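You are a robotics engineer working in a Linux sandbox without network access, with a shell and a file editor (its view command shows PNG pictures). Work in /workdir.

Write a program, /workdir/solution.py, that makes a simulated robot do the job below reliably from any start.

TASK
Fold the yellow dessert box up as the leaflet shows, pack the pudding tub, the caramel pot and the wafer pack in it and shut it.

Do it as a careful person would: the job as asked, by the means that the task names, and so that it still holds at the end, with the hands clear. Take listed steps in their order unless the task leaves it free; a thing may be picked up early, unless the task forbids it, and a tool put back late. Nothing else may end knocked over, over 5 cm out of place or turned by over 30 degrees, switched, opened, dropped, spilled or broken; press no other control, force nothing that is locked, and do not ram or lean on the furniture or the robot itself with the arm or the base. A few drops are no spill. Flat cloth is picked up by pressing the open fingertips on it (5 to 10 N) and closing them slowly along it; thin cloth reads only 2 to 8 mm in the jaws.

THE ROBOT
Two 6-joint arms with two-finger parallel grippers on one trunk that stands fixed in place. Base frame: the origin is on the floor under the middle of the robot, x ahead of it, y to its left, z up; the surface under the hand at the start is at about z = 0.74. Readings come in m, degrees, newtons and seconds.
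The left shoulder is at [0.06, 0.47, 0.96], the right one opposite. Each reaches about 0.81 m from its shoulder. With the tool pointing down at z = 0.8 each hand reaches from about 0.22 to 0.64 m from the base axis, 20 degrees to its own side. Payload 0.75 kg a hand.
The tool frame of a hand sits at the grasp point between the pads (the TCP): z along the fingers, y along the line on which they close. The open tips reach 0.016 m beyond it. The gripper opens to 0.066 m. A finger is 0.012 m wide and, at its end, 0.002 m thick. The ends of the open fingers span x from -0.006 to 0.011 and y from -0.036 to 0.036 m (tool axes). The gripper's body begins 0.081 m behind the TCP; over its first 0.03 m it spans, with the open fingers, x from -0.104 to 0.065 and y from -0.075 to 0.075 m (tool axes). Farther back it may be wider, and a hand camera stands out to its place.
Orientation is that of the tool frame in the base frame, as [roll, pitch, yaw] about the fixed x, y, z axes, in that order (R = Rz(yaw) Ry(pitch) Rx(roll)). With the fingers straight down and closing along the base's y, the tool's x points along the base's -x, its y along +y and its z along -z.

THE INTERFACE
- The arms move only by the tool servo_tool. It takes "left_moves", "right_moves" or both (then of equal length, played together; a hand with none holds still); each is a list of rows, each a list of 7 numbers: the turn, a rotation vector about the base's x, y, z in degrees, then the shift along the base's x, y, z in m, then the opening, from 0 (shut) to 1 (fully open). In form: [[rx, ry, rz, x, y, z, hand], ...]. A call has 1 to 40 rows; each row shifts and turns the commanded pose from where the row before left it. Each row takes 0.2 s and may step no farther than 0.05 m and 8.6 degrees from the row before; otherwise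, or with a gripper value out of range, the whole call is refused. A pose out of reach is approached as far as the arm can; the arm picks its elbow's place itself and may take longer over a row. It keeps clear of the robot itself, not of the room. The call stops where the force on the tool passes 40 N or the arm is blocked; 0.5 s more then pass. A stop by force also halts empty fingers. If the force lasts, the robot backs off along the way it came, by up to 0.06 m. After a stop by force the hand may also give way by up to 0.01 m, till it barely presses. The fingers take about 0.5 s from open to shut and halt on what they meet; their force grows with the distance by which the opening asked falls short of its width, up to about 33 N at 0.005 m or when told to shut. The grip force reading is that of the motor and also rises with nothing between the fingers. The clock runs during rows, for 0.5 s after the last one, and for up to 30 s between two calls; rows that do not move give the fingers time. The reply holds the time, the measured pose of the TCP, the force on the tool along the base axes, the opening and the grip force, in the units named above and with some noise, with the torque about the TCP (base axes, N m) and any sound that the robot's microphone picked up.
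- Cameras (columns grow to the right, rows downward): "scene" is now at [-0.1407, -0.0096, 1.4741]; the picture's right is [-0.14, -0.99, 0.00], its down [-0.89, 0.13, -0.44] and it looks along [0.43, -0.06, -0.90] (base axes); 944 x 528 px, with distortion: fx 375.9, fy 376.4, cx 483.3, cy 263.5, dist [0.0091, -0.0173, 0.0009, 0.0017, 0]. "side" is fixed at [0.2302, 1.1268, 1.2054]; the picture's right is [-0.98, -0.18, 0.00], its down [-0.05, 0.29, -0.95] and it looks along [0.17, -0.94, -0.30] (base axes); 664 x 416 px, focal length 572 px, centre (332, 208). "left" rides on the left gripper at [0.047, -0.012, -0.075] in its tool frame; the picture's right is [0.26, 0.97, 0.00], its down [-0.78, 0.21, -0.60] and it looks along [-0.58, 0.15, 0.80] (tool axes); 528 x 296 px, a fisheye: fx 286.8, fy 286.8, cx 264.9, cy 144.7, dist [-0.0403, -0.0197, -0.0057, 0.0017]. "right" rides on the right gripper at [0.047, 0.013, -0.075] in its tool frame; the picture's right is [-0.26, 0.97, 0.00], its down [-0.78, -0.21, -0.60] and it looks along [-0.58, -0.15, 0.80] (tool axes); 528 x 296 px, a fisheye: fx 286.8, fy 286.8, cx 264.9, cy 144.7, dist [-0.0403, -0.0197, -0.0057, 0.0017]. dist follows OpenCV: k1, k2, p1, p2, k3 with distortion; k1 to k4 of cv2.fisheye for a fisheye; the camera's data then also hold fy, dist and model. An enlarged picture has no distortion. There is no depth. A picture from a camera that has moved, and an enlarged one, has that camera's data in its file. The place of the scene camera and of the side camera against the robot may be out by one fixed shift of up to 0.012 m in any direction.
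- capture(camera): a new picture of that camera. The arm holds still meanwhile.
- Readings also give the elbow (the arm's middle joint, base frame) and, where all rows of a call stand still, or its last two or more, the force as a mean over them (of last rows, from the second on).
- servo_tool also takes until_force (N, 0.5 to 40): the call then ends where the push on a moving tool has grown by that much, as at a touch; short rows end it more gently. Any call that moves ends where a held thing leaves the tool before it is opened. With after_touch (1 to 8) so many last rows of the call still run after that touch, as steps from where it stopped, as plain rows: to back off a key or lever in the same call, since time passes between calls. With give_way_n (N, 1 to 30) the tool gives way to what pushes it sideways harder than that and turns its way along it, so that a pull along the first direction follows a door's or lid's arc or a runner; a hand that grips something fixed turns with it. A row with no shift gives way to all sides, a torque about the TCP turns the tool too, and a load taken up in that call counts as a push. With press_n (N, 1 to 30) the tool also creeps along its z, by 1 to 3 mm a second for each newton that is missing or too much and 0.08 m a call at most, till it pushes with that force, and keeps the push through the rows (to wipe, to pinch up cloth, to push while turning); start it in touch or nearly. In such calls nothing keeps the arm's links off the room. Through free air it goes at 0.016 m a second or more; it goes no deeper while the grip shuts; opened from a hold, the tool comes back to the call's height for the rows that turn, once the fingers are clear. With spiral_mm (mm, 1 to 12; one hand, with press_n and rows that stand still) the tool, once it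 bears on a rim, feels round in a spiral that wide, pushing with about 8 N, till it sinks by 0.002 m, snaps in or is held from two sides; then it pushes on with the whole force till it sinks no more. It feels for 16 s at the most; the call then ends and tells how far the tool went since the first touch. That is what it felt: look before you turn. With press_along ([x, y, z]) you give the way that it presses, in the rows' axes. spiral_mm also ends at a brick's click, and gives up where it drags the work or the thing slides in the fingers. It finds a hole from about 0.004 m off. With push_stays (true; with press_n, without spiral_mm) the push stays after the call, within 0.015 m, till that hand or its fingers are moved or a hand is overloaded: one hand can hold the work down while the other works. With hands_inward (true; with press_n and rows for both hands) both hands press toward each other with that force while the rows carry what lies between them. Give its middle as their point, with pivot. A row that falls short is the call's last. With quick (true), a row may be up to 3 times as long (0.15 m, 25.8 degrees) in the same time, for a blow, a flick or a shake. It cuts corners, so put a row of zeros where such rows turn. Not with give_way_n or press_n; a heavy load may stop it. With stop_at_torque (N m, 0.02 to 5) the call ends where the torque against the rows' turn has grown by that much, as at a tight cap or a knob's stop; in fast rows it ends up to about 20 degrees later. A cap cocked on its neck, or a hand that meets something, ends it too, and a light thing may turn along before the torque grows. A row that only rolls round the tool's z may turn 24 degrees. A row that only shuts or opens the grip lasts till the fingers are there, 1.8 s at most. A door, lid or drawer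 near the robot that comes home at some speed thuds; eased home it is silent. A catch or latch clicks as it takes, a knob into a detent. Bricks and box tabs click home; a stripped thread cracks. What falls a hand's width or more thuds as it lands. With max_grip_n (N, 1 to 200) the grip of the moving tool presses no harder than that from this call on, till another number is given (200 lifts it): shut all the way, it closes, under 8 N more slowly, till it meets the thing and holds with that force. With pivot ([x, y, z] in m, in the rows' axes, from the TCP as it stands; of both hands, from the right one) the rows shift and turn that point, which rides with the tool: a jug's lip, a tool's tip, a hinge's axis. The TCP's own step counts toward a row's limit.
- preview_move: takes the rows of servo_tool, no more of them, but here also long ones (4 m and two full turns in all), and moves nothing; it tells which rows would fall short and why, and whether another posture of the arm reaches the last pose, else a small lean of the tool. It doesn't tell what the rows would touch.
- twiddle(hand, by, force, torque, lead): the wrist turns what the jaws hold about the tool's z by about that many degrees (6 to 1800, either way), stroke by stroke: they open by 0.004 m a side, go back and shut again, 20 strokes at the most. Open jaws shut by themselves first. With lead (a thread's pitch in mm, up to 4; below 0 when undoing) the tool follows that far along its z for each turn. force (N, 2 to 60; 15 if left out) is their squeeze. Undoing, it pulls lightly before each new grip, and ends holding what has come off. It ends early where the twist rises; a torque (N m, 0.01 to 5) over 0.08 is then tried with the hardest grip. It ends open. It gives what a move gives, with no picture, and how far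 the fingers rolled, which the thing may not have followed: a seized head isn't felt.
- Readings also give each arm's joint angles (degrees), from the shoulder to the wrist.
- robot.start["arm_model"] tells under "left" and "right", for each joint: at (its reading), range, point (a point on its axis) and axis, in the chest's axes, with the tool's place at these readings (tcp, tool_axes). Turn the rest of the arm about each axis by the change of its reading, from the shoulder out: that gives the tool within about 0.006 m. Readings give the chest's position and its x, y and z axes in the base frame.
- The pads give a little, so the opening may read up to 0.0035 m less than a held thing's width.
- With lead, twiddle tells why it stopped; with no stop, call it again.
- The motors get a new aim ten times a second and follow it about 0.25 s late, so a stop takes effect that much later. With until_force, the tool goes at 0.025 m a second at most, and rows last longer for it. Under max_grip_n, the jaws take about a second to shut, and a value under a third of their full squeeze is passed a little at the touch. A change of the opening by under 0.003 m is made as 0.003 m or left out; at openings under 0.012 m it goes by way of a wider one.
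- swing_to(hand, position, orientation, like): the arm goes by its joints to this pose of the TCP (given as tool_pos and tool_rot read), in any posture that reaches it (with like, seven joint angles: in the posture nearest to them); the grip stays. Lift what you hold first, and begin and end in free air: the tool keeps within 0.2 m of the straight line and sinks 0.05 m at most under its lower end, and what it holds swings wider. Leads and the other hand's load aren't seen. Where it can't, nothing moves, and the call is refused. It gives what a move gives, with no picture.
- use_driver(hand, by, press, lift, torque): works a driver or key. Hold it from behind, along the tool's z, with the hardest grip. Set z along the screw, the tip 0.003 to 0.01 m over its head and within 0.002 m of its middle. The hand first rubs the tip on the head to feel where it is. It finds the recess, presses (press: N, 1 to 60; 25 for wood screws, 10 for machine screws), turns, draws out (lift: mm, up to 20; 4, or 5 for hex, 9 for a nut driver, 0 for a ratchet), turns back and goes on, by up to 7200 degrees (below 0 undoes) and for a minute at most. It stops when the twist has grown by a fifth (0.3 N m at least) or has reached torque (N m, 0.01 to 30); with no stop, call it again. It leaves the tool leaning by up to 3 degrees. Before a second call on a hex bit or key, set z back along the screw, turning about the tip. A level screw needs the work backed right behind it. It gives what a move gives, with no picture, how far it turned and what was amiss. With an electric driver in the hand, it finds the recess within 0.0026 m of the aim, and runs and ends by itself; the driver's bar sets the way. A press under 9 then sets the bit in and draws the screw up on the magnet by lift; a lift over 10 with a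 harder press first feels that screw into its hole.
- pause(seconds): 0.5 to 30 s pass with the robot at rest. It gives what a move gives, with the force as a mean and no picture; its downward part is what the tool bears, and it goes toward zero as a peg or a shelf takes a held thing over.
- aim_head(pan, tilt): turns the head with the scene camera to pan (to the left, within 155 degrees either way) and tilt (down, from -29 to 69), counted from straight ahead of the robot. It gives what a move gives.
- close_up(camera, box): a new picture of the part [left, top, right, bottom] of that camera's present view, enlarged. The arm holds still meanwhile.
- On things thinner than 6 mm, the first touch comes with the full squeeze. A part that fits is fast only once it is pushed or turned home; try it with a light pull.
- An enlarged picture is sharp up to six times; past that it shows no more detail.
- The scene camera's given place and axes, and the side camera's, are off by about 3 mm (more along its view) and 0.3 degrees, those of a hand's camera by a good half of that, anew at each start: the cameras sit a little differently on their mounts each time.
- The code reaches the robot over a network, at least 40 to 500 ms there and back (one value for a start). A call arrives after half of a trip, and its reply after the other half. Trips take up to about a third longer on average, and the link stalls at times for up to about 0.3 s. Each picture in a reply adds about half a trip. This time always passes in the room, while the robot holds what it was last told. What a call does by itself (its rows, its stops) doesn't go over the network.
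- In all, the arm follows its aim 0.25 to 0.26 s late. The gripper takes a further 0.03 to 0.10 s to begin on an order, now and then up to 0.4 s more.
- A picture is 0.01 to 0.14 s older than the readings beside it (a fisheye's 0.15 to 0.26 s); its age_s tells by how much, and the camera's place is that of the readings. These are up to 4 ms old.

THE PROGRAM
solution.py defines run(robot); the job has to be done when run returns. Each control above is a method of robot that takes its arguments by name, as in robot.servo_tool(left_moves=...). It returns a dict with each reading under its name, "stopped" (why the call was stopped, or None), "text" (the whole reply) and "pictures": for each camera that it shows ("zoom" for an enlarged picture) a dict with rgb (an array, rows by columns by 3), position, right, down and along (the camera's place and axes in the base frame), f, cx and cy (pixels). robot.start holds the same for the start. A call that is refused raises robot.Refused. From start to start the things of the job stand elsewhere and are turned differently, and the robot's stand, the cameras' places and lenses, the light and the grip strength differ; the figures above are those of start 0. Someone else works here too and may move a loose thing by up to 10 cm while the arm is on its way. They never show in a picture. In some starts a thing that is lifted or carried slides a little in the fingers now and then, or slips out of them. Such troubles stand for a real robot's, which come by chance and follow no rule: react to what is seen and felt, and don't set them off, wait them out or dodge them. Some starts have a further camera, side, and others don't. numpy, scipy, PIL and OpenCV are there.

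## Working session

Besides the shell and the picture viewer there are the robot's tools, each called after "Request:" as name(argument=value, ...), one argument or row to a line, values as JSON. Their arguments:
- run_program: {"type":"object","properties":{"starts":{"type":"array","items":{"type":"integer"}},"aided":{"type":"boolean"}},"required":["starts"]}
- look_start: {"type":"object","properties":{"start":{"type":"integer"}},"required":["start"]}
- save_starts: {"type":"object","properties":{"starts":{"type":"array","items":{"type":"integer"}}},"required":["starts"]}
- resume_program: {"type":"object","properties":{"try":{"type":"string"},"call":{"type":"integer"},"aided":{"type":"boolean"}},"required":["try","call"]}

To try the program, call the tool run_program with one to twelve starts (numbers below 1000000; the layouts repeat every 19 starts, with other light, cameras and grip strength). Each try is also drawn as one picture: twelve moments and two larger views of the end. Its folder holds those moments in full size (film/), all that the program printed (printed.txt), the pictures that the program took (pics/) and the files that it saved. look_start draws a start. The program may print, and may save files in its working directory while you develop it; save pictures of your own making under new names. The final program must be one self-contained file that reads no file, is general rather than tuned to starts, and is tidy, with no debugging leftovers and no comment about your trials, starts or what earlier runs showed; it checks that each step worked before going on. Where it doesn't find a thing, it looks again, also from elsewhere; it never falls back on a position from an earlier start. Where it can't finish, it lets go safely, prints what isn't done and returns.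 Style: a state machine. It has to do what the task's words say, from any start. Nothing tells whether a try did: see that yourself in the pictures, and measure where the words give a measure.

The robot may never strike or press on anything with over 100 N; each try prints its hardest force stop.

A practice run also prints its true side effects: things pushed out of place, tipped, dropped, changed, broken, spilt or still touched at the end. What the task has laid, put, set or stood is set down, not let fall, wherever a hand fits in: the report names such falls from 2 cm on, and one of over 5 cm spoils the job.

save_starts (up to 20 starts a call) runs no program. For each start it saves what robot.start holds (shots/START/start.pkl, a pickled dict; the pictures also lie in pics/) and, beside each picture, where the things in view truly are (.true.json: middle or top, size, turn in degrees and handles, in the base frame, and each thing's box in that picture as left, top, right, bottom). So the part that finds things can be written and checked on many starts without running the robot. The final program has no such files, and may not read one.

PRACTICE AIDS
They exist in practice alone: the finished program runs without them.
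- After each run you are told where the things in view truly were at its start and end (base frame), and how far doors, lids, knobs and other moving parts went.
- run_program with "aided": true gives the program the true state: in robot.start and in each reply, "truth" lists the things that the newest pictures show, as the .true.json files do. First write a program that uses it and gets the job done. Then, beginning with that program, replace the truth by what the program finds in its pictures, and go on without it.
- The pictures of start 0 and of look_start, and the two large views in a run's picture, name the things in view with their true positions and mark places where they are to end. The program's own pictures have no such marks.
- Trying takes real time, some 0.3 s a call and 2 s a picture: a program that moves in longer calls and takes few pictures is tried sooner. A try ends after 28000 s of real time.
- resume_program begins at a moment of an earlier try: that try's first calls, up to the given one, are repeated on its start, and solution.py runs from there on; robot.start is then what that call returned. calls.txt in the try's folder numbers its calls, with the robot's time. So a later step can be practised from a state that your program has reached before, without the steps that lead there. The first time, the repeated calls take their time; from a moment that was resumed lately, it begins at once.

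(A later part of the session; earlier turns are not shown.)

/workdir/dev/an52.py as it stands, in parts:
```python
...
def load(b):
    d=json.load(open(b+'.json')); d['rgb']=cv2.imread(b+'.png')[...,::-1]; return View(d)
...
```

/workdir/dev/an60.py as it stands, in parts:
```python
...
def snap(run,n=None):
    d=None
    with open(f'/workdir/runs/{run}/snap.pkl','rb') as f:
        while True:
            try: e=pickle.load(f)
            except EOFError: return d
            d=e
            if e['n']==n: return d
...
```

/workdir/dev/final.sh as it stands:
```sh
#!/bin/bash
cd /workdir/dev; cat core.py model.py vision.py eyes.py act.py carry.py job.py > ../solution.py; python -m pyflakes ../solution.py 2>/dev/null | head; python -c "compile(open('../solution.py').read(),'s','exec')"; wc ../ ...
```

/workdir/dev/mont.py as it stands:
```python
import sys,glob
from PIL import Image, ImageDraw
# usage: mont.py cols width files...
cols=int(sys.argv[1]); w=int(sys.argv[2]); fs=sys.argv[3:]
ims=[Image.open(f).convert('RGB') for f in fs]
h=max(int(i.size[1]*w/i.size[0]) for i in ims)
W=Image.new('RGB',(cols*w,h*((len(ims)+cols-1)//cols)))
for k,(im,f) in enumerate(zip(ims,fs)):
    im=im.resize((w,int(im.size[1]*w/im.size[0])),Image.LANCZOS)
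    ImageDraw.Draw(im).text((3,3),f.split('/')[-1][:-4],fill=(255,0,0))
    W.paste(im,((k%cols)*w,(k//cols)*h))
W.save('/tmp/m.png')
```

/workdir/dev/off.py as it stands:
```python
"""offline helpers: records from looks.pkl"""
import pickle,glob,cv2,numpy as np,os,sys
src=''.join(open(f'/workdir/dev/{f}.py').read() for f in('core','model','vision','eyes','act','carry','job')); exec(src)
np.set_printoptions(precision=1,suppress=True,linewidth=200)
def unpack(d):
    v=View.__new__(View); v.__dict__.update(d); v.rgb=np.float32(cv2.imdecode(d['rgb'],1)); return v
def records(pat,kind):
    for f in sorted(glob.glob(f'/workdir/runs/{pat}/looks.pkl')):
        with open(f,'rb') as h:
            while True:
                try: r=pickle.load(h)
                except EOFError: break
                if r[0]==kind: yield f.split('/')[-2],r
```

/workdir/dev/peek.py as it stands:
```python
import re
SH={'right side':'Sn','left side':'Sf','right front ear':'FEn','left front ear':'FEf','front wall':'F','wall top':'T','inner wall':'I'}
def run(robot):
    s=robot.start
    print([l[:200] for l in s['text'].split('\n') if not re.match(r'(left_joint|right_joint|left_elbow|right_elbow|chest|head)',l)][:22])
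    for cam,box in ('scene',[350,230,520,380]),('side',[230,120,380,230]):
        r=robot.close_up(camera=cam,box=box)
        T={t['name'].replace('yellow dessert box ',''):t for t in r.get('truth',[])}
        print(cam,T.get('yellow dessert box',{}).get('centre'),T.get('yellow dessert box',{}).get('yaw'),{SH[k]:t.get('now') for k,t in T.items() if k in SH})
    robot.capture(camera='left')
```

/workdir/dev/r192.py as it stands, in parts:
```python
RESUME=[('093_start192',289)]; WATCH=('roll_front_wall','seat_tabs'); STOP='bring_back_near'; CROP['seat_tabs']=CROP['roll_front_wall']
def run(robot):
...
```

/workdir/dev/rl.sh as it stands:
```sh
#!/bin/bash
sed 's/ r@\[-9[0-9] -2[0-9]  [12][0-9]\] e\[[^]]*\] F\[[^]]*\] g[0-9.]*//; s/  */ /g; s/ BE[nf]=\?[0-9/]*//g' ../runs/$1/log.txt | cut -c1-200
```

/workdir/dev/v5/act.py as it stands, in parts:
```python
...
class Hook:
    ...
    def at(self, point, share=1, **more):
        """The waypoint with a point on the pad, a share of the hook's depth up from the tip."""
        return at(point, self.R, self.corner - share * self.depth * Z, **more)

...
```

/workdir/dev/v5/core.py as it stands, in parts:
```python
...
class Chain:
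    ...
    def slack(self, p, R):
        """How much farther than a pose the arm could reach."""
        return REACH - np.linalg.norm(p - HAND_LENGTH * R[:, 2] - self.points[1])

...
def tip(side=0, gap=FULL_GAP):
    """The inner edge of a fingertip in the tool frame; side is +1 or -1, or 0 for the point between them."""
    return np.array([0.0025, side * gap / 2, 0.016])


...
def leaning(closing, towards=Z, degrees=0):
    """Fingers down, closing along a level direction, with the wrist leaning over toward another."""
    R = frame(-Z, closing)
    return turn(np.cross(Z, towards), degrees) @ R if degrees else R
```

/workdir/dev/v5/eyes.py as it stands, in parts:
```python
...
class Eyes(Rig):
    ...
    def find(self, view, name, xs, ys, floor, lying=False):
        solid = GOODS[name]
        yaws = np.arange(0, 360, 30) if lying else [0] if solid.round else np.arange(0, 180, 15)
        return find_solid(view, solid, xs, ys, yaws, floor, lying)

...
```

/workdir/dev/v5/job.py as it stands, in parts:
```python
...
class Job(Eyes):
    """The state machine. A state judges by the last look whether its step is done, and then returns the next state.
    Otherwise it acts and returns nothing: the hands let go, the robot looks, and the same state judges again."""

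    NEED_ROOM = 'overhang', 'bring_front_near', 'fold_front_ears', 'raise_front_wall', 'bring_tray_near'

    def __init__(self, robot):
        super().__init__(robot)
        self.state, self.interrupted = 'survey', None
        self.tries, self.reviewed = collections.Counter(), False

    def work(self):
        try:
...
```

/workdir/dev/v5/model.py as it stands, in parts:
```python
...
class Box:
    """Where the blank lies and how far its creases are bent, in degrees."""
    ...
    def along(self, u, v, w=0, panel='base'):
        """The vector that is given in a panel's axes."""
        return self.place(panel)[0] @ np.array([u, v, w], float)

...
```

```bash
cd /workdir/dev; ./rl.sh 100_start192; ls ../runs/100_start192/pics/*zoom.png | xargs -n1 basename | tr '\n' ' '
```

```text
[291] roll_front_wall 0.397 -0.036 -6.9 Sn=82 Sf=84 FEf=90 FEn=89/82 F=49 T=51 I=66/60
 .296 box 0.401 -0.037 -7 F51 T51 I60 Sn89 FEn87
 .299 box 0.401 -0.037 -7 F51 T51 I60 Sn89 FEn87
 .303 l@[28 43 61] e[-2 -3 0] F[-9 12 2] g65.9 box 0.402 -0.040 -8 F90 T47 I58 Sn90 FEn90 Sf83
 .306 l@[28 46 44] e[-3 -4 -1] F[-10 18 0] g45.7 box 0.402 -0.041 -9 F90 T47 I59 Sn89 FEn90 Sf83
 .309 l@[27 55 3] e[-1 0 0] F[-11 15 10] g29.2 box 0.402 -0.040 -8 F88 T62 I96 Sn89 FEn90 Sf87
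 .312 l@[28 63 8] e[-2 -1 -5] F[ 14 -20 -2] g8.3 box 0.402 -0.039 -7 F90 T71 I109 Sn89 FEn90 Sf88
 .315 l@[28 63 8] e[-2 -1 -5] F[ 13 -17 -2] g8.3 box 0.402 -0.039 -7 F90 T71 I109 Sn89 FEn90 Sf88
 .318 l@[28 63 8] e[-2 -1 -4] F[ 14 -20 -2] g8.6 box 0.402 -0.039 -7 F90 T71 I109 Sn89 FEn90 Sf88
 .321 l@[28 63 8] e[-1 1 -4] F[ 4 -6 -1] g8.6 r@[-92 -40 61] e[-2 -1 0] F[ 5 9 -4] g29.9 box 0.404 -0.037 -7 F90 T72 I108 Sn89 FEn90 Sf88
 .325 l@[28 63 8] e[ 1 2 -2] F[ 4 -5 -4] g8.6 r@[-72 62 64] e[ 2 -2 0] F[-3 -9 3] g0.0 box 0.405 -0.037 -7 F90 T72 I108 Sn89 FEn90 Sf88
 .329 l@[28 63 8] e[ 1 1 -1] F[ 3 -5 -4] g9.0 r@[-72 62 52] e[0 1 2] F[0 0 3] g0.0 box 0.406 -0.037 -7 F90 T72 I108 Sn89 FEn90 Sf88
 ~ 330 click, click
 .332 l@[28 63 8] e[0 2 0] F[-6 5 -4] g9.0 r@[-72 62 52] e[-2 -1 0] F[ 3 5 15] g0.0 box 0.405 -0.037 -7 F90 T80 I100 Sn89 FEn90 Sf89
 .335 l@[28 63 8] e[0 2 0] F[-4 4 -2] g9.0 r@[-80 55 80] e[-3 0 -4] F[ 4 8 -4] g0.0 box 0.405 -0.037 -7 F90 T80 I100 Sn89 FEn90 Sf89
 .338 l@[28 68 30] e[ 1 1 -3] F[-1 0 -6] g59.8 r@[-80 55 80] e[-3 0 -4] F[ 2 6 -4] g0.0 box 0.405 -0.036 -6 F90 T80 I99 Sn89 FEn90 Sf89
 .341 l@[28 68 75] e[ 1 1 -3] F[ 2 -4 -5] g59.8 r@[-98 39 118] e[-2 2 -3] F[ 3 11 -4] g29.9 box 0.405 -0.036 -6 F90 T80 I99 Sn89 FEn90 Sf89
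[342] roll_front_wall 0.403 -0.035 -6.8 d[ 2.1 -0.3] Sn=87 Sf=91 FEf=90 FEn=90 F=89 T=79 I=114
 .350 l@[ 0 58 52] e[-1 3 2] F[-4 2 21] g59.8 box 0.405 -0.036 -7 F89 T84 I95 Sn89 FEn90 Sf89
 .353 l@[ 0 74 95] e[2 2 0] F[ 8 -8 -3] g59.8 box 0.405 -0.034 -6 F89 T84 I95 Sn89 FEn90 Sf89
[354] seat_tabs 0.402 -0.032 -6.2 Sn=87 Sf=90 FEf=90 FEn=90 F=89 T=80 I=115
END done 355
361_zoom.png 364_zoom.png 367_zoom.png 368_zoom.png 370_zoom.png 371_zoom.png 374_zoom.png 375_zoom.png 377_zoom.png 378_zoom.png 380_zoom.png 381_zoom.png 383_zoom.png 384_zoom.png 387_zoom.png 388_zoom.png 390_zoom.png 391_zoom.png 393_zoom.png 394_zoom.png 397_zoom.png 398_zoom.png 401_zoom.png 402_zoom.png 404_zoom.png 405_zoom.png 407_zoom.png 408_zoom.png 410_zoom.png 411_zoom.png 413_zoom.png 414_zoom.png 416_zoom.png 423_zoom.png 424_zoom.png 426_zoom.png 427_zoom.png 429_zoom.png 
```

```bash
cd /workdir; cp dev/peek.py solution.py
```

```text
(no output)
```

Request:
resume_program(
  try="092_start192",
  call=316,
  aided=true,
)

```text
start 192: the program ran to its end; ended at 746 s after 3 calls; force stops 0; side effects: gift box front is still touched; gift box right side is still touched; picture: runs/101_start192/film.png
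truly, at the start (base frame, m): yellow dessert box middle [0.442, -0.164, 0.757], turned 180.0 degrees; pudding tub middle [0.337, 0.179, 0.772], turned -54.0 degrees; yellow dessert box inside top [0.442, -0.165, 0.759], turned 180.0 degrees; caramel pot middle [0.503, 0.067, 0.772], turned -61.0 degrees; wafer pack middle [0.466, 0.203, 0.772], turned 122.0 degrees; yellow dessert box right front ear middle [0.327, -0.071, 0.757], turned to -0.0 degrees (shut 90.0, open 0.0); yellow dessert box right side middle [0.327, -0.163, 0.757], turned to 0.0 degrees (shut 90.0, open 0.0); yellow dessert box front wall middle [0.442, -0.073, 0.757], turned to -0.0 degrees (shut 90.0, open 0.0); yellow dessert box wall top middle [0.442, -0.045, 0.757], turned to -0.0 degrees (shut 90.0, open 0.0); yellow dessert box inner wall middle [0.443, -0.019, 0.757], turned to 0.0 degrees (shut 90.0, open 0.0); white prep board middle [0.442, -0.165, 0.748], turned -90.0 degrees; yellow dessert box right back ear middle [0.327, -0.254, 0.757], turned to 0.0 degrees (shut 90.0, open 0.0); yellow dessert box back wall middle [0.442, -0.254, 0.757], turned to -0.0 degrees (shut 90.0, open 0.0); yellow dessert box left front ear middle [0.558, -0.071, 0.757], turned to -0.0 degrees (shut 90.0, open 0.0); yellow dessert box left side middle [0.558, -0.164, 0.757], turned to 0.0 degrees (shut 90.0, open 0.0); yellow dessert box right lid wing middle [0.337, -0.343, 0.757], turned to 0.0 degrees (shut 90.0, open 0.0)
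truly, at the end (base frame, m): yellow dessert box middle [0.402, -0.041, 0.758], turned 172.0 degrees; pudding tub middle [0.334, 0.295, 0.756], turned -55.0 degrees; yellow dessert box inside top [0.402, -0.043, 0.76], turned 172.0 degrees; caramel pot middle [0.565, 0.295, 0.756], turned -62.0 degrees; wafer pack middle [0.466, 0.294, 0.756], turned 122.0 degrees; yellow dessert box wall top middle [0.411, 0.022, 0.809], turned to 46.8 degrees (shut 90.0, open 0.0); yellow dessert box inner wall middle [0.408, -0.002, 0.803], turned to 61.8 degrees (shut 90.0, open 0.0); yellow dessert box right side middle [0.311, -0.027, 0.782], turned to 89.4 degrees (shut 90.0, open 0.0); yellow dessert box front wall middle [0.412, 0.025, 0.782], turned to 90.5 degrees (shut 90.0, open 0.0); yellow dessert box right back ear middle [0.326, -0.102, 0.782], turned to 73.0 degrees (shut 90.0, open 0.0); yellow dessert box left front ear middle [0.475, 0.01, 0.786], turned to 94.4 degrees (shut 90.0, open 0.0); yellow dessert box left side middle [0.495, -0.055, 0.783], turned to 83.6 degrees (shut 90.0, open 0.0); yellow dessert box right front ear middle [0.349, 0.031, 0.782], turned to 90.0 degrees (shut 90.0, open 0.0); yellow dessert box back wall middle [0.389, -0.131, 0.758], turned to 0.0 degrees (shut 90.0, open 0.0); yellow dessert box left back ear middle [0.459, -0.121, 0.785], turned to 74.5 degrees (shut 90.0, open 0.0); yellow dessert box right lid wing middle [0.272, -0.203, 0.758], turned to 0.2 degrees (shut 90.0, open 0.0)
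truly, parts that move: yellow dessert box right front ear turns from 90 (shut) to 0 (open) degrees: -0 at the start, -0 to 90 on the way, 90 at the end; yellow dessert box right side turns from 90 (shut) to 0 (open) degrees: 0 at the start, 0 to 90.9 on the way, 89.4 at the end; yellow dessert box front wall turns from 90 (shut) to 0 (open) degrees: -0 at the start, -0 to 90.5 on the way, 90.5 at the end; yellow dessert box wall top turns from 90 (shut) to 0 (open) degrees: -0 at the start, -0 to 50.7 on the way, 46.8 at the end; yellow dessert box inner wall turns from 90 (shut) to 0 (open) degrees: 0 at the start, 0 to 61.8 on the way, 61.8 at the end; yellow dessert box right back ear turns from 90 (shut) to 0 (open) degrees: 0 at the start, 0 to 73 on the way, 73 at the end; yellow dessert box back wall turns from 90 (shut) to 0 (open) degrees: -0 at the start, -0.2 to 0.4 on the way, 0 at the end; yellow dessert box left front ear turns from 90 (shut) to 0 (open) degrees: -0 at the start, -0 to 94.4 on the way, 94.4 at the end
['time: 745.2', 'left_tool_pos: [0.4324, 0.0026, 0.8132]', 'left_tool_rot: [-162.9, -0.5, 174.1]', 'left_contact_force: [-10.1, 17.4, 1.0]', 'left_ft_torque: [0.16, -0.21, -0.19]', 'left_opening: 0.0457', 'left_grip_force: 3.0', 'right_tool_pos: [0.3083, -0.056, 0.7911]', 'right_tool_rot: [178.5, -24.2, 83.2]', 'right_contact_force: [-1.0, -2.5, 16.3]', 'right_ft_torque: [0.28, -0.17, -0.26]', 'right_opening: 0.0022', 'right_grip_force: 23.8', "left joints allow a turn about the tool's z of: [210.0, -140.0]"]
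scene [0.402, -0.041, 0.758] 172.0 {'T': 46.8, 'I': 61.8, 'Sn': 89.4, 'F': 90.5, 'Sf': 83.6, 'FEn': 90.0}
side [0.402, -0.041, 0.758] 172.0 {'T': 46.8, 'I': 61.8, 'Sn': 89.4, 'F': 90.5, 'FEf': 94.4, 'Sf': 83.6, 'FEn': 90.0}
```

```bash
cd /workdir/dev; ./final.sh; python mont.py 3 560 ../runs/101_start192/pics/*zoom.png ../runs/101_start192/pics/*_left.png
```

```text
 1958 12508 98080 ../solution.py
```

View /tmp/m.png

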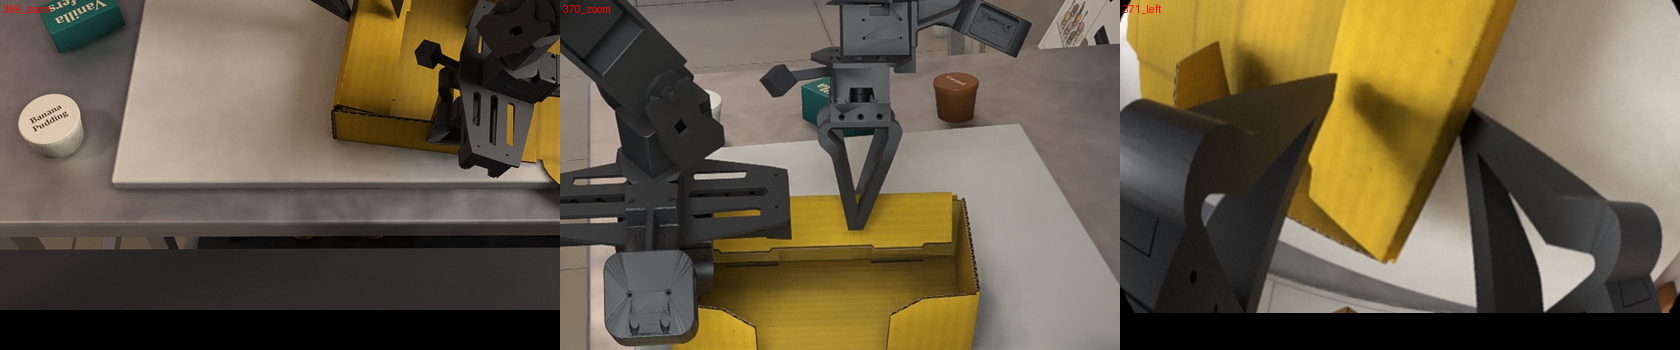

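```bash
cd /workdir; cp dev/peek.py solution.py
```

```text
(no output)
```

Request:
resume_program(
  try="092_start192",
  call=317,
  aided=true,
)

```text
start 192: the program ran to its end; ended at 750 s after 3 calls; force stops 0; side effects: gift box is still touched; gift box front is still touched; gift box inner is still touched; gift box right side is still touched; picture: runs/102_start192/film.png
truly, at the start (base frame, m): yellow dessert box middle [0.442, -0.164, 0.757], turned 180.0 degrees; pudding tub middle [0.337, 0.179, 0.772], turned -54.0 degrees; yellow dessert box inside top [0.442, -0.165, 0.759], turned 180.0 degrees; caramel pot middle [0.503, 0.067, 0.772], turned -61.0 degrees; wafer pack middle [0.466, 0.203, 0.772], turned 122.0 degrees; yellow dessert box right front ear middle [0.327, -0.071, 0.757], turned to -0.0 degrees (shut 90.0, open 0.0); yellow dessert box right side middle [0.327, -0.163, 0.757], turned to 0.0 degrees (shut 90.0, open 0.0); yellow dessert box front wall middle [0.442, -0.073, 0.757], turned to -0.0 degrees (shut 90.0, open 0.0); yellow dessert box wall top middle [0.442, -0.045, 0.757], turned to -0.0 degrees (shut 90.0, open 0.0); yellow dessert box inner wall middle [0.443, -0.019, 0.757], turned to 0.0 degrees (shut 90.0, open 0.0); white prep board middle [0.442, -0.165, 0.748], turned -90.0 degrees; yellow dessert box right back ear middle [0.327, -0.254, 0.757], turned to 0.0 degrees (shut 90.0, open 0.0); yellow dessert box back wall middle [0.442, -0.254, 0.757], turned to -0.0 degrees (shut 90.0, open 0.0); yellow dessert box left front ear middle [0.558, -0.071, 0.757], turned to -0.0 degrees (shut 90.0, open 0.0); yellow dessert box left side middle [0.558, -0.164, 0.757], turned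 to 0.0 degrees (shut 90.0, open 0.0); yellow dessert box right lid wing middle [0.337, -0.343, 0.757], turned to 0.0 degrees (shut 90.0, open 0.0)
truly, at the end (base frame, m): yellow dessert box middle [0.402, -0.038, 0.757], turned 173.0 degrees; pudding tub middle [0.334, 0.295, 0.756], turned -55.0 degrees; yellow dessert box inside top [0.402, -0.04, 0.759], turned 173.0 degrees; caramel pot middle [0.565, 0.295, 0.756], turned -62.0 degrees; wafer pack middle [0.466, 0.294, 0.756], turned 122.0 degrees; yellow dessert box right side middle [0.311, -0.027, 0.782], turned to 89.1 degrees (shut 90.0, open 0.0); yellow dessert box inner wall middle [0.408, 0.012, 0.788], turned to 92.4 degrees (shut 90.0, open 0.0); yellow dessert box front wall middle [0.41, 0.028, 0.782], turned to 88.2 degrees (shut 90.0, open 0.0); yellow dessert box left front ear middle [0.473, 0.017, 0.783], turned to 89.4 degrees (shut 90.0, open 0.0); yellow dessert box wall top middle [0.41, 0.026, 0.807], turned to 60.7 degrees (shut 90.0, open 0.0); yellow dessert box right back ear middle [0.328, -0.101, 0.782], turned to 73.0 degrees (shut 90.0, open 0.0); yellow dessert box left side middle [0.494, -0.05, 0.782], turned to 86.9 degrees (shut 90.0, open 0.0); yellow dessert box right front ear middle [0.347, 0.032, 0.782], turned to 89.5 degrees (shut 90.0, open 0.0); yellow dessert box back wall middle [0.391, -0.129, 0.757], turned to 0.0 degrees (shut 90.0, open 0.0); yellow dessert box left back ear middle [0.46, -0.116, 0.783], turned to 74.5 degrees (shut 90.0, open 0.0); yellow dessert box right lid wing middle [0.276, -0.204, 0.758], turned to 0.2 degrees (shut 90.0, open 0.0)
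truly, parts that move: yellow dessert box right front ear turns from 90 (shut) to 0 (open) degrees: -0 at the start, -0 to 90 on the way, 89.5 at the end; yellow dessert box right side turns from 90 (shut) to 0 (open) degrees: 0 at the start, 0 to 89.4 on the way, 89.1 at the end; yellow dessert box front wall turns from 90 (shut) to 0 (open) degrees: -0 at the start, -0 to 90.5 on the way, 88.2 at the end; yellow dessert box wall top turns from 90 (shut) to 0 (open) degrees: -0 at the start, -0 to 60.7 on the way, 60.7 at the end; yellow dessert box inner wall turns from 90 (shut) to 0 (open) degrees: 0 at the start, 0 to 92.7 on the way, 92.4 at the end; yellow dessert box right back ear turns from 90 (shut) to 0 (open) degrees: 0 at the start, 0 to 73 on the way, 73 at the end; yellow dessert box back wall turns from 90 (shut) to 0 (open) degrees: -0 at the start, -0 to -0 on the way, 0 at the end; yellow dessert box left front ear turns from 90 (shut) to 0 (open) degrees: -0 at the start, -0 to 94.4 on the way, 89.4 at the end
['time: 748.8', 'left_tool_pos: [0.4348, 0.0085, 0.775]', 'left_tool_rot: [179.9, 0.7, 173.7]', 'left_contact_force: [-11.5, 14.5, 10.9]', 'left_mean force: [-11.72, 14.47, 10.86]', 'left_ft_torque: [-0.12, -0.11, -0.13]', 'left_opening: 0.0288', 'left_grip_force: 0.0', 'right_tool_pos: [0.3087, -0.0559, 0.7907]', 'right_tool_rot: [178.4, -24.1, 83.3]', 'right_contact_force: [0.6, -1.9, 15.7]', 'right_mean force: [-0.29, -1.21, 15.34]', 'right_ft_torque: [0.16, -0.03, -0.2]', 'right_opening: 0.0022', 'right_grip_force: 24.0', "left joints allow a turn about the tool's z of: [220.0, -130.0]"]
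scene [0.402, -0.038, 0.757] 173.0 {'Sn': 89.1, 'I': 92.6, 'F': 88.2, 'FEf': 89.4, 'T': 60.6, 'Sf': 86.9, 'FEn': 89.5}
side [0.402, -0.038, 0.757] 173.0 {'Sn': 89.1, 'I': 92.5, 'F': 88.2, 'FEf': 89.4, 'T': 60.7, 'Sf': 86.9, 'FEn': 89.5}
```

```bash
cd /workdir/dev; ./final.sh; python mont.py 3 560 ../runs/102_start192/pics/*zoom.png ../runs/102_start192/pics/*_left.png
```

```text
 1958 12508 98080 ../solution.py
```

View /tmp/m.png

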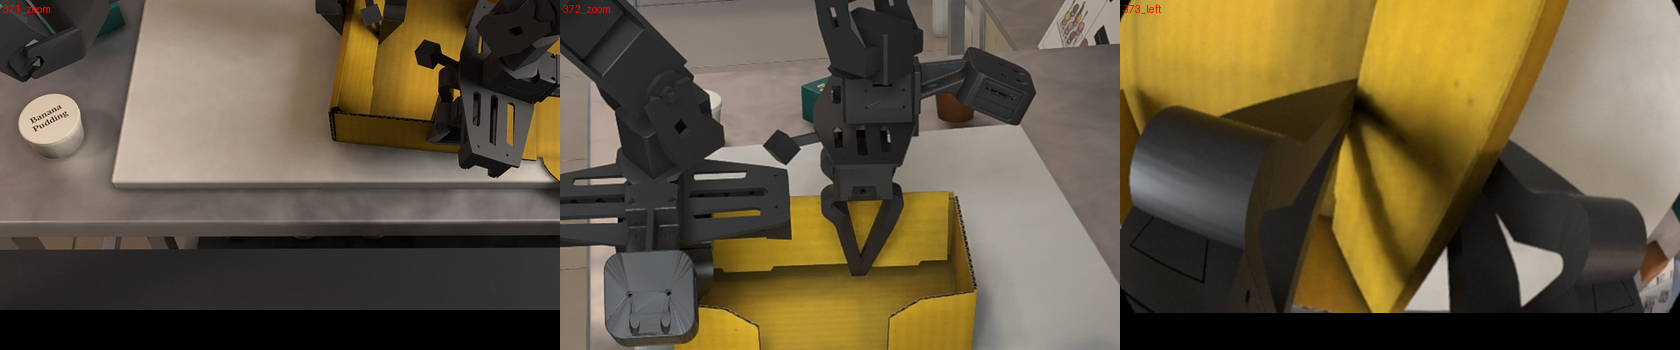

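```bash
cd /workdir; cp dev/peek.py solution.py
```

```text
(no output)
```

Request:
resume_program(
  try="092_start192",
  call=319,
  aided=true,
)

```text
start 192: the program ran to its end; ended at 755 s after 3 calls; force stops 0; side effects: gift box is still touched; gift box front is still touched; gift box inner is still touched; gift box right side is still touched; picture: runs/103_start192/film.png
truly, at the start (base frame, m): yellow dessert box middle [0.442, -0.164, 0.757], turned 180.0 degrees; pudding tub middle [0.337, 0.179, 0.772], turned -54.0 degrees; yellow dessert box inside top [0.442, -0.165, 0.759], turned 180.0 degrees; caramel pot middle [0.503, 0.067, 0.772], turned -61.0 degrees; wafer pack middle [0.466, 0.203, 0.772], turned 122.0 degrees; yellow dessert box right front ear middle [0.327, -0.071, 0.757], turned to -0.0 degrees (shut 90.0, open 0.0); yellow dessert box right side middle [0.327, -0.163, 0.757], turned to 0.0 degrees (shut 90.0, open 0.0); yellow dessert box front wall middle [0.442, -0.073, 0.757], turned to -0.0 degrees (shut 90.0, open 0.0); yellow dessert box wall top middle [0.442, -0.045, 0.757], turned to -0.0 degrees (shut 90.0, open 0.0); yellow dessert box inner wall middle [0.443, -0.019, 0.757], turned to 0.0 degrees (shut 90.0, open 0.0); white prep board middle [0.442, -0.165, 0.748], turned -90.0 degrees; yellow dessert box right back ear middle [0.327, -0.254, 0.757], turned to 0.0 degrees (shut 90.0, open 0.0); yellow dessert box back wall middle [0.442, -0.254, 0.757], turned to -0.0 degrees (shut 90.0, open 0.0); yellow dessert box left front ear middle [0.558, -0.071, 0.757], turned to -0.0 degrees (shut 90.0, open 0.0); yellow dessert box left side middle [0.558, -0.164, 0.757], turned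 to 0.0 degrees (shut 90.0, open 0.0); yellow dessert box right lid wing middle [0.337, -0.343, 0.757], turned to 0.0 degrees (shut 90.0, open 0.0)
truly, at the end (base frame, m): yellow dessert box middle [0.401, -0.036, 0.758], turned 174.0 degrees; pudding tub middle [0.334, 0.295, 0.756], turned -55.0 degrees; yellow dessert box inside top [0.401, -0.038, 0.759], turned 174.0 degrees; caramel pot middle [0.565, 0.295, 0.756], turned -62.0 degrees; wafer pack middle [0.466, 0.294, 0.756], turned 122.0 degrees; yellow dessert box right side middle [0.31, -0.027, 0.782], turned to 89.4 degrees (shut 90.0, open 0.0); yellow dessert box front wall middle [0.408, 0.03, 0.782], turned to 88.8 degrees (shut 90.0, open 0.0); yellow dessert box inner wall middle [0.407, 0.016, 0.789], turned to 109.2 degrees (shut 90.0, open 0.0); yellow dessert box left front ear middle [0.471, 0.02, 0.783], turned to 89.4 degrees (shut 90.0, open 0.0); yellow dessert box wall top middle [0.408, 0.028, 0.808], turned to 48.0 degrees (shut 90.0, open 0.0); yellow dessert box right back ear middle [0.328, -0.1, 0.782], turned to 73.0 degrees (shut 90.0, open 0.0); yellow dessert box left side middle [0.493, -0.046, 0.782], turned to 87.3 degrees (shut 90.0, open 0.0); yellow dessert box right front ear middle [0.346, 0.033, 0.782], turned to 89.5 degrees (shut 90.0, open 0.0); yellow dessert box back wall middle [0.392, -0.127, 0.758], turned to 0.0 degrees (shut 90.0, open 0.0); yellow dessert box left back ear middle [0.46, -0.113, 0.783], turned to 74.5 degrees (shut 90.0, open 0.0); yellow dessert box right lid wing middle [0.278, -0.204, 0.758], turned to 0.2 degrees (shut 90.0, open 0.0)
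truly, parts that move: yellow dessert box right front ear turns from 90 (shut) to 0 (open) degrees: -0 at the start, -0 to 90 on the way, 89.5 at the end; yellow dessert box right side turns from 90 (shut) to 0 (open) degrees: 0 at the start, 0 to 89.4 on the way, 89.4 at the end; yellow dessert box front wall turns from 90 (shut) to 0 (open) degrees: -0 at the start, -0 to 90.5 on the way, 88.8 at the end; yellow dessert box wall top turns from 90 (shut) to 0 (open) degrees: -0 at the start, -0 to 60.5 on the way, 48 at the end; yellow dessert box inner wall turns from 90 (shut) to 0 (open) degrees: 0 at the start, 0 to 109.2 on the way, 109.2 at the end; yellow dessert box right back ear turns from 90 (shut) to 0 (open) degrees: 0 at the start, 0 to 73 on the way, 73 at the end; yellow dessert box back wall turns from 90 (shut) to 0 (open) degrees: -0 at the start, -0 to -0 on the way, 0 at the end; yellow dessert box left front ear turns from 90 (shut) to 0 (open) degrees: -0 at the start, -0 to 94.4 on the way, 89.4 at the end
['time: 754.0', 'left_tool_pos: [0.4334, 0.0127, 0.7753]', 'left_tool_rot: [-179.4, 1.0, 173.8]', 'left_contact_force: [12.2, -19.3, -2.0]', 'left_mean force: [12.72, -20.12, -2.12]', 'left_ft_torque: [-0.18, -0.26, 0.44]', 'left_opening: 0.0245', 'left_grip_force: 21.0', 'right_tool_pos: [0.3081, -0.0554, 0.7908]', 'right_tool_rot: [178.4, -24.1, 83.4]', 'right_contact_force: [0.8, -0.9, 15.2]', 'right_mean force: [-0.17, -0.13, 14.83]', 'right_ft_torque: [0.08, 0.07, -0.13]', 'right_opening: 0.0022', 'right_grip_force: 24.0', "left joints allow a turn about the tool's z of: [220.0, -130.0]"]
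scene [0.401, -0.036, 0.758] 174.0 {'Sn': 89.4, 'F': 88.8, 'I': 109.1, 'FEf': 89.4, 'T': 48.0, 'Sf': 87.2, 'FEn': 89.5}
side [0.401, -0.036, 0.758] 174.0 {'Sn': 89.4, 'F': 88.8, 'I': 109.1, 'FEf': 89.4, 'T': 48.0, 'Sf': 87.2, 'FEn': 89.5}
```

```bash
cd /workdir/dev; ./final.sh; python mont.py 3 560 ../runs/103_start192/pics/*zoom.png ../runs/103_start192/pics/*_left.png
```

```text
 1958 12508 98080 ../solution.py
```

View /tmp/m.png

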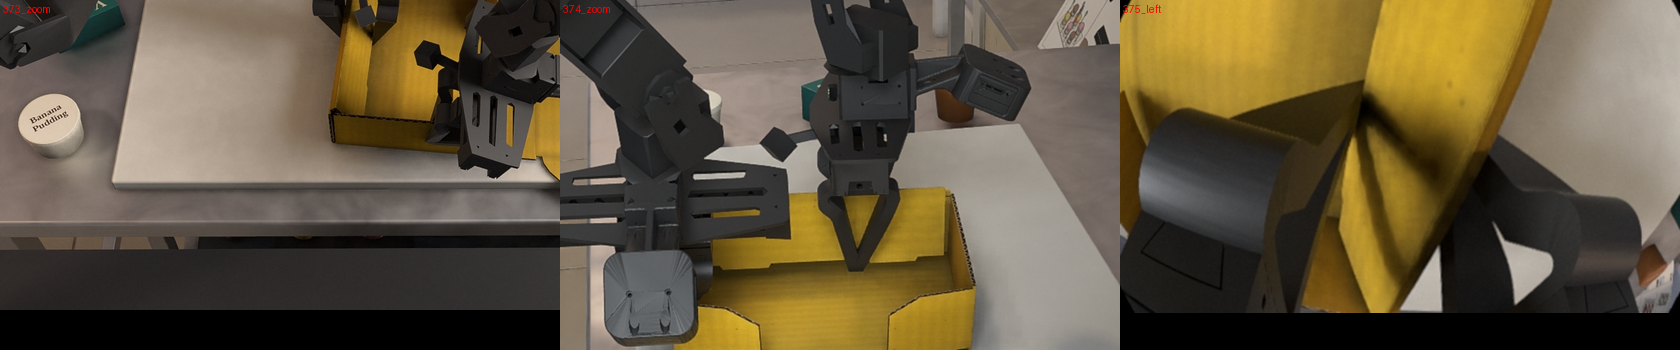

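```bash
cd /workdir/dev
cat > an61.py <<'E'
from off import *
import re
def obj(c,dd): o=c.__new__(c); o.__dict__.update(dd); return o
for f in sorted(glob.glob('/workdir/runs/0[789]*_start*/snap.pkl')):
    run=f.split('/')[-2]
    if int(run[:3])<76: continue
    out=[]
    with open(f,'rb') as h:
        while True:
            try: d=pickle.load(h)
            except EOFError: break
            if d['state']=='roll_front_wall' and not out: pass
            if d['state']=='raise_front_wall': ch=obj(Chain,d['left']['chain'])
    try: log=open(f.replace('snap.pkl','log.txt')).read()
    except OSError: continue
    m=re.findall(r'\] raise_front_wall (\S+) (\S+) (\S+)',log)
    if not m: continue
    b=Box(*map(float,m[-1])); R=leaning(b.along(0,1))
    s=ch.slack(**at(b.at(28,39,3.5),R,tip(-1,.03)))
    seg=log[log.rfind('] raise_front_wall'):]; seg=seg[:seg.find('bring_back_near')]
    print(run[:3],run[9:],m[-1][0][1:],m[-1][1],m[-1][2],f'slack{1000*s:.0f}','rolls',seg.count('] roll_front'),'seats',seg.count('] seat_tabs'),[h.count('click') for h in re.findall(r'~ \d+ (.*)',seg)],end=' | ')
for y in -.03,-.04,-.05,-.06:
    b=Box(.4,y,-5); print('\n',y,1000*ch.slack(**at(b.at(28,39,3.5),leaning(b.along(0,1)),tip(-1,.03))),end='')
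E
python an61.py 2>&1 | tail
```

```text
076 20 .395 -0.030 -0.7 slack19 rolls 1 seats 0 [2] | 076 22 .388 -0.030 -0.6 slack27 rolls 1 seats 0 [2] | 076 24 .396 -0.026 -1.9 slack22 rolls 1 seats 0 [2] | 076 25 .411 -0.009 -1.2 slack29 rolls 1 seats 0 [2] | 076 28 .387 -0.033 -2.4 slack25 rolls 1 seats 0 [2] | 076 31 .390 -0.031 -0.3 slack19 rolls 1 seats 0 [2] | 076 32 .394 -0.030 0.7 slack15 rolls 1 seats 0 [2] | 076 33 .385 -0.032 -0.7 slack28 rolls 1 seats 0 [2] | 076 35 .390 -0.035 -1.3 slack18 rolls 1 seats 0 [2] | 076 37 .421 -0.004 -2.4 slack22 rolls 2 seats 0 [2] | 077 31 .391 -0.031 -1.6 slack17 rolls 1 seats 0 [2] | 077 34 .395 -0.031 -0.5 slack21 rolls 1 seats 0 [2] | 077 38 .384 -0.031 -2.8 slack23 rolls 1 seats 0 [2] | 077 40 .389 -0.035 -4.3 slack18 rolls 1 seats 0 [2] | 077 42 .394 -0.033 -1.2 slack20 rolls 1 seats 0 [2] | 077 43 .387 -0.029 -1.3 slack27 rolls 1 seats 0 [2] | 077 45 .394 -0.033 -3.1 slack16 rolls 1 seats 0 [2] | 077 46 .385 -0.032 -1.2 slack29 rolls 1 seats 0 [2] | 077 49 .392 -0.037 -2.4 slack20 rolls 1 seats 0 [2] | 077 52 .391 -0.035 -1.5 slack20 rolls 1 seats 0 [2] | 077 55 .396 -0.031 -2.4 slack19 rolls 1 seats 0 [2] | 089 143 .390 -0.030 -0.1 slack21 rolls 1 seats 1 [2] | 089 146 .390 -0.036 -0.6 slack14 rolls 1 seats 1 [2] | 089 151 .427 0.002 -0.9 slack24 rolls 1 seats 1 [2] | 093 190 .389 -0.030 -0.3 slack27 rolls 1 seats 1 [2] | 093 192 .395 -0.034 -3.9 slack14 rolls 1 seats 1 [2] | 093 193 .393 -0.033 -0.4 slack19 rolls 1 seats 1 [2] | 
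 -0.03 12.3149811665918
 -0.04 4.659129864753364
 -0.05 -3.0653546221685035
 -0.06 -10.85586862837873
```

```bash
cd /workdir/dev; md5sum ../solution.py final_v5.txt; for f in act job; do cmp $f.py v5/$f.py; done; cat sub.py; sed -n '/^def roll_front/,/^def press_rim/p' act.py | head -5; grep -n "functools\|itertools" *.py | grep -E "^(core|act|job|carry|eyes|vision|model)\.py" | head; sed -n '/] raise_front_wall/,/bring_back_near/p' ../runs/076_start37/log.txt | cut -c1-170
```

```text
7b5d2fc7257fec1d7fa4b245d797a5d6  ../solution.py
7b5d2fc7257fec1d7fa4b245d797a5d6  final_v5.txt
def sub(f,a,b,n=1):
    s=open(f).read(); assert s.count(a)>=1,(f,a); s=s.replace(a,b) if n==0 else s.replace(a,b,n); open(f,'w').write(s)
def roll_front(rig):
    """Stand the front wall up, roll the inner wall over the ears and pinch it against them."""
    box, arm = rig.box, rig.left
    grip_side(rig, rig.right, NEAR)
    rig.move(rig.right, dict(force=box.along(0, 1, -15)))
carry.py:17:    body = [p for block in blocks for p in itertools.product(*(np.linspace(a, b, int((b - a) / 0.012) + 2) for a, b in block))]
carry.py:89:        for R, gap, q, _ in itertools.islice(self.grasps(choices), 6):
carry.py:90:            for spot, swivel in itertools.product(np.vstack([spots[:5], spots[5:150:5]]), (0, -30, 30, -60, 60, -90, 90)):
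core.py:18:import itertools
vision.py:166:    for yaw, (towards, lean), v in itertools.product(range(0, 360, 30), leans, (90, -10, -120)):
vision.py:205:    moves = np.array(list(itertools.product((0, -1, 1), repeat=len(x)))) * steps
vision.py:390:                for move, sign in itertools.product(moves, (1, -1)):
[240] raise_front_wall 0.421 -0.004 -2.4  Sn=77 Sf=74 FEf=71 FEn=75 BEf=78 BEn=76 F=40/44 T=8/1 I=1
[255] roll_front_wall 0.423 0.001 -0.2 d[2.1 0.6] Sn=77 Sf=79 FEf=90 FEn=80 BEf=78 BEn=76 F=50 T=65/54 I=37/48
> roll the inner wall 1
   ~ 273 click, click
[277] roll_front_wall 0.424 0.000 0.0  Sn=87 Sf=89 FEf=90 FEn=90 BEf=78 BEn=77 F=90 T=57/80 I=133/100
[283] bring_back_near 0.412 -0.069 1.5  BEf=78 BEn=76 B=-0 L=0
```

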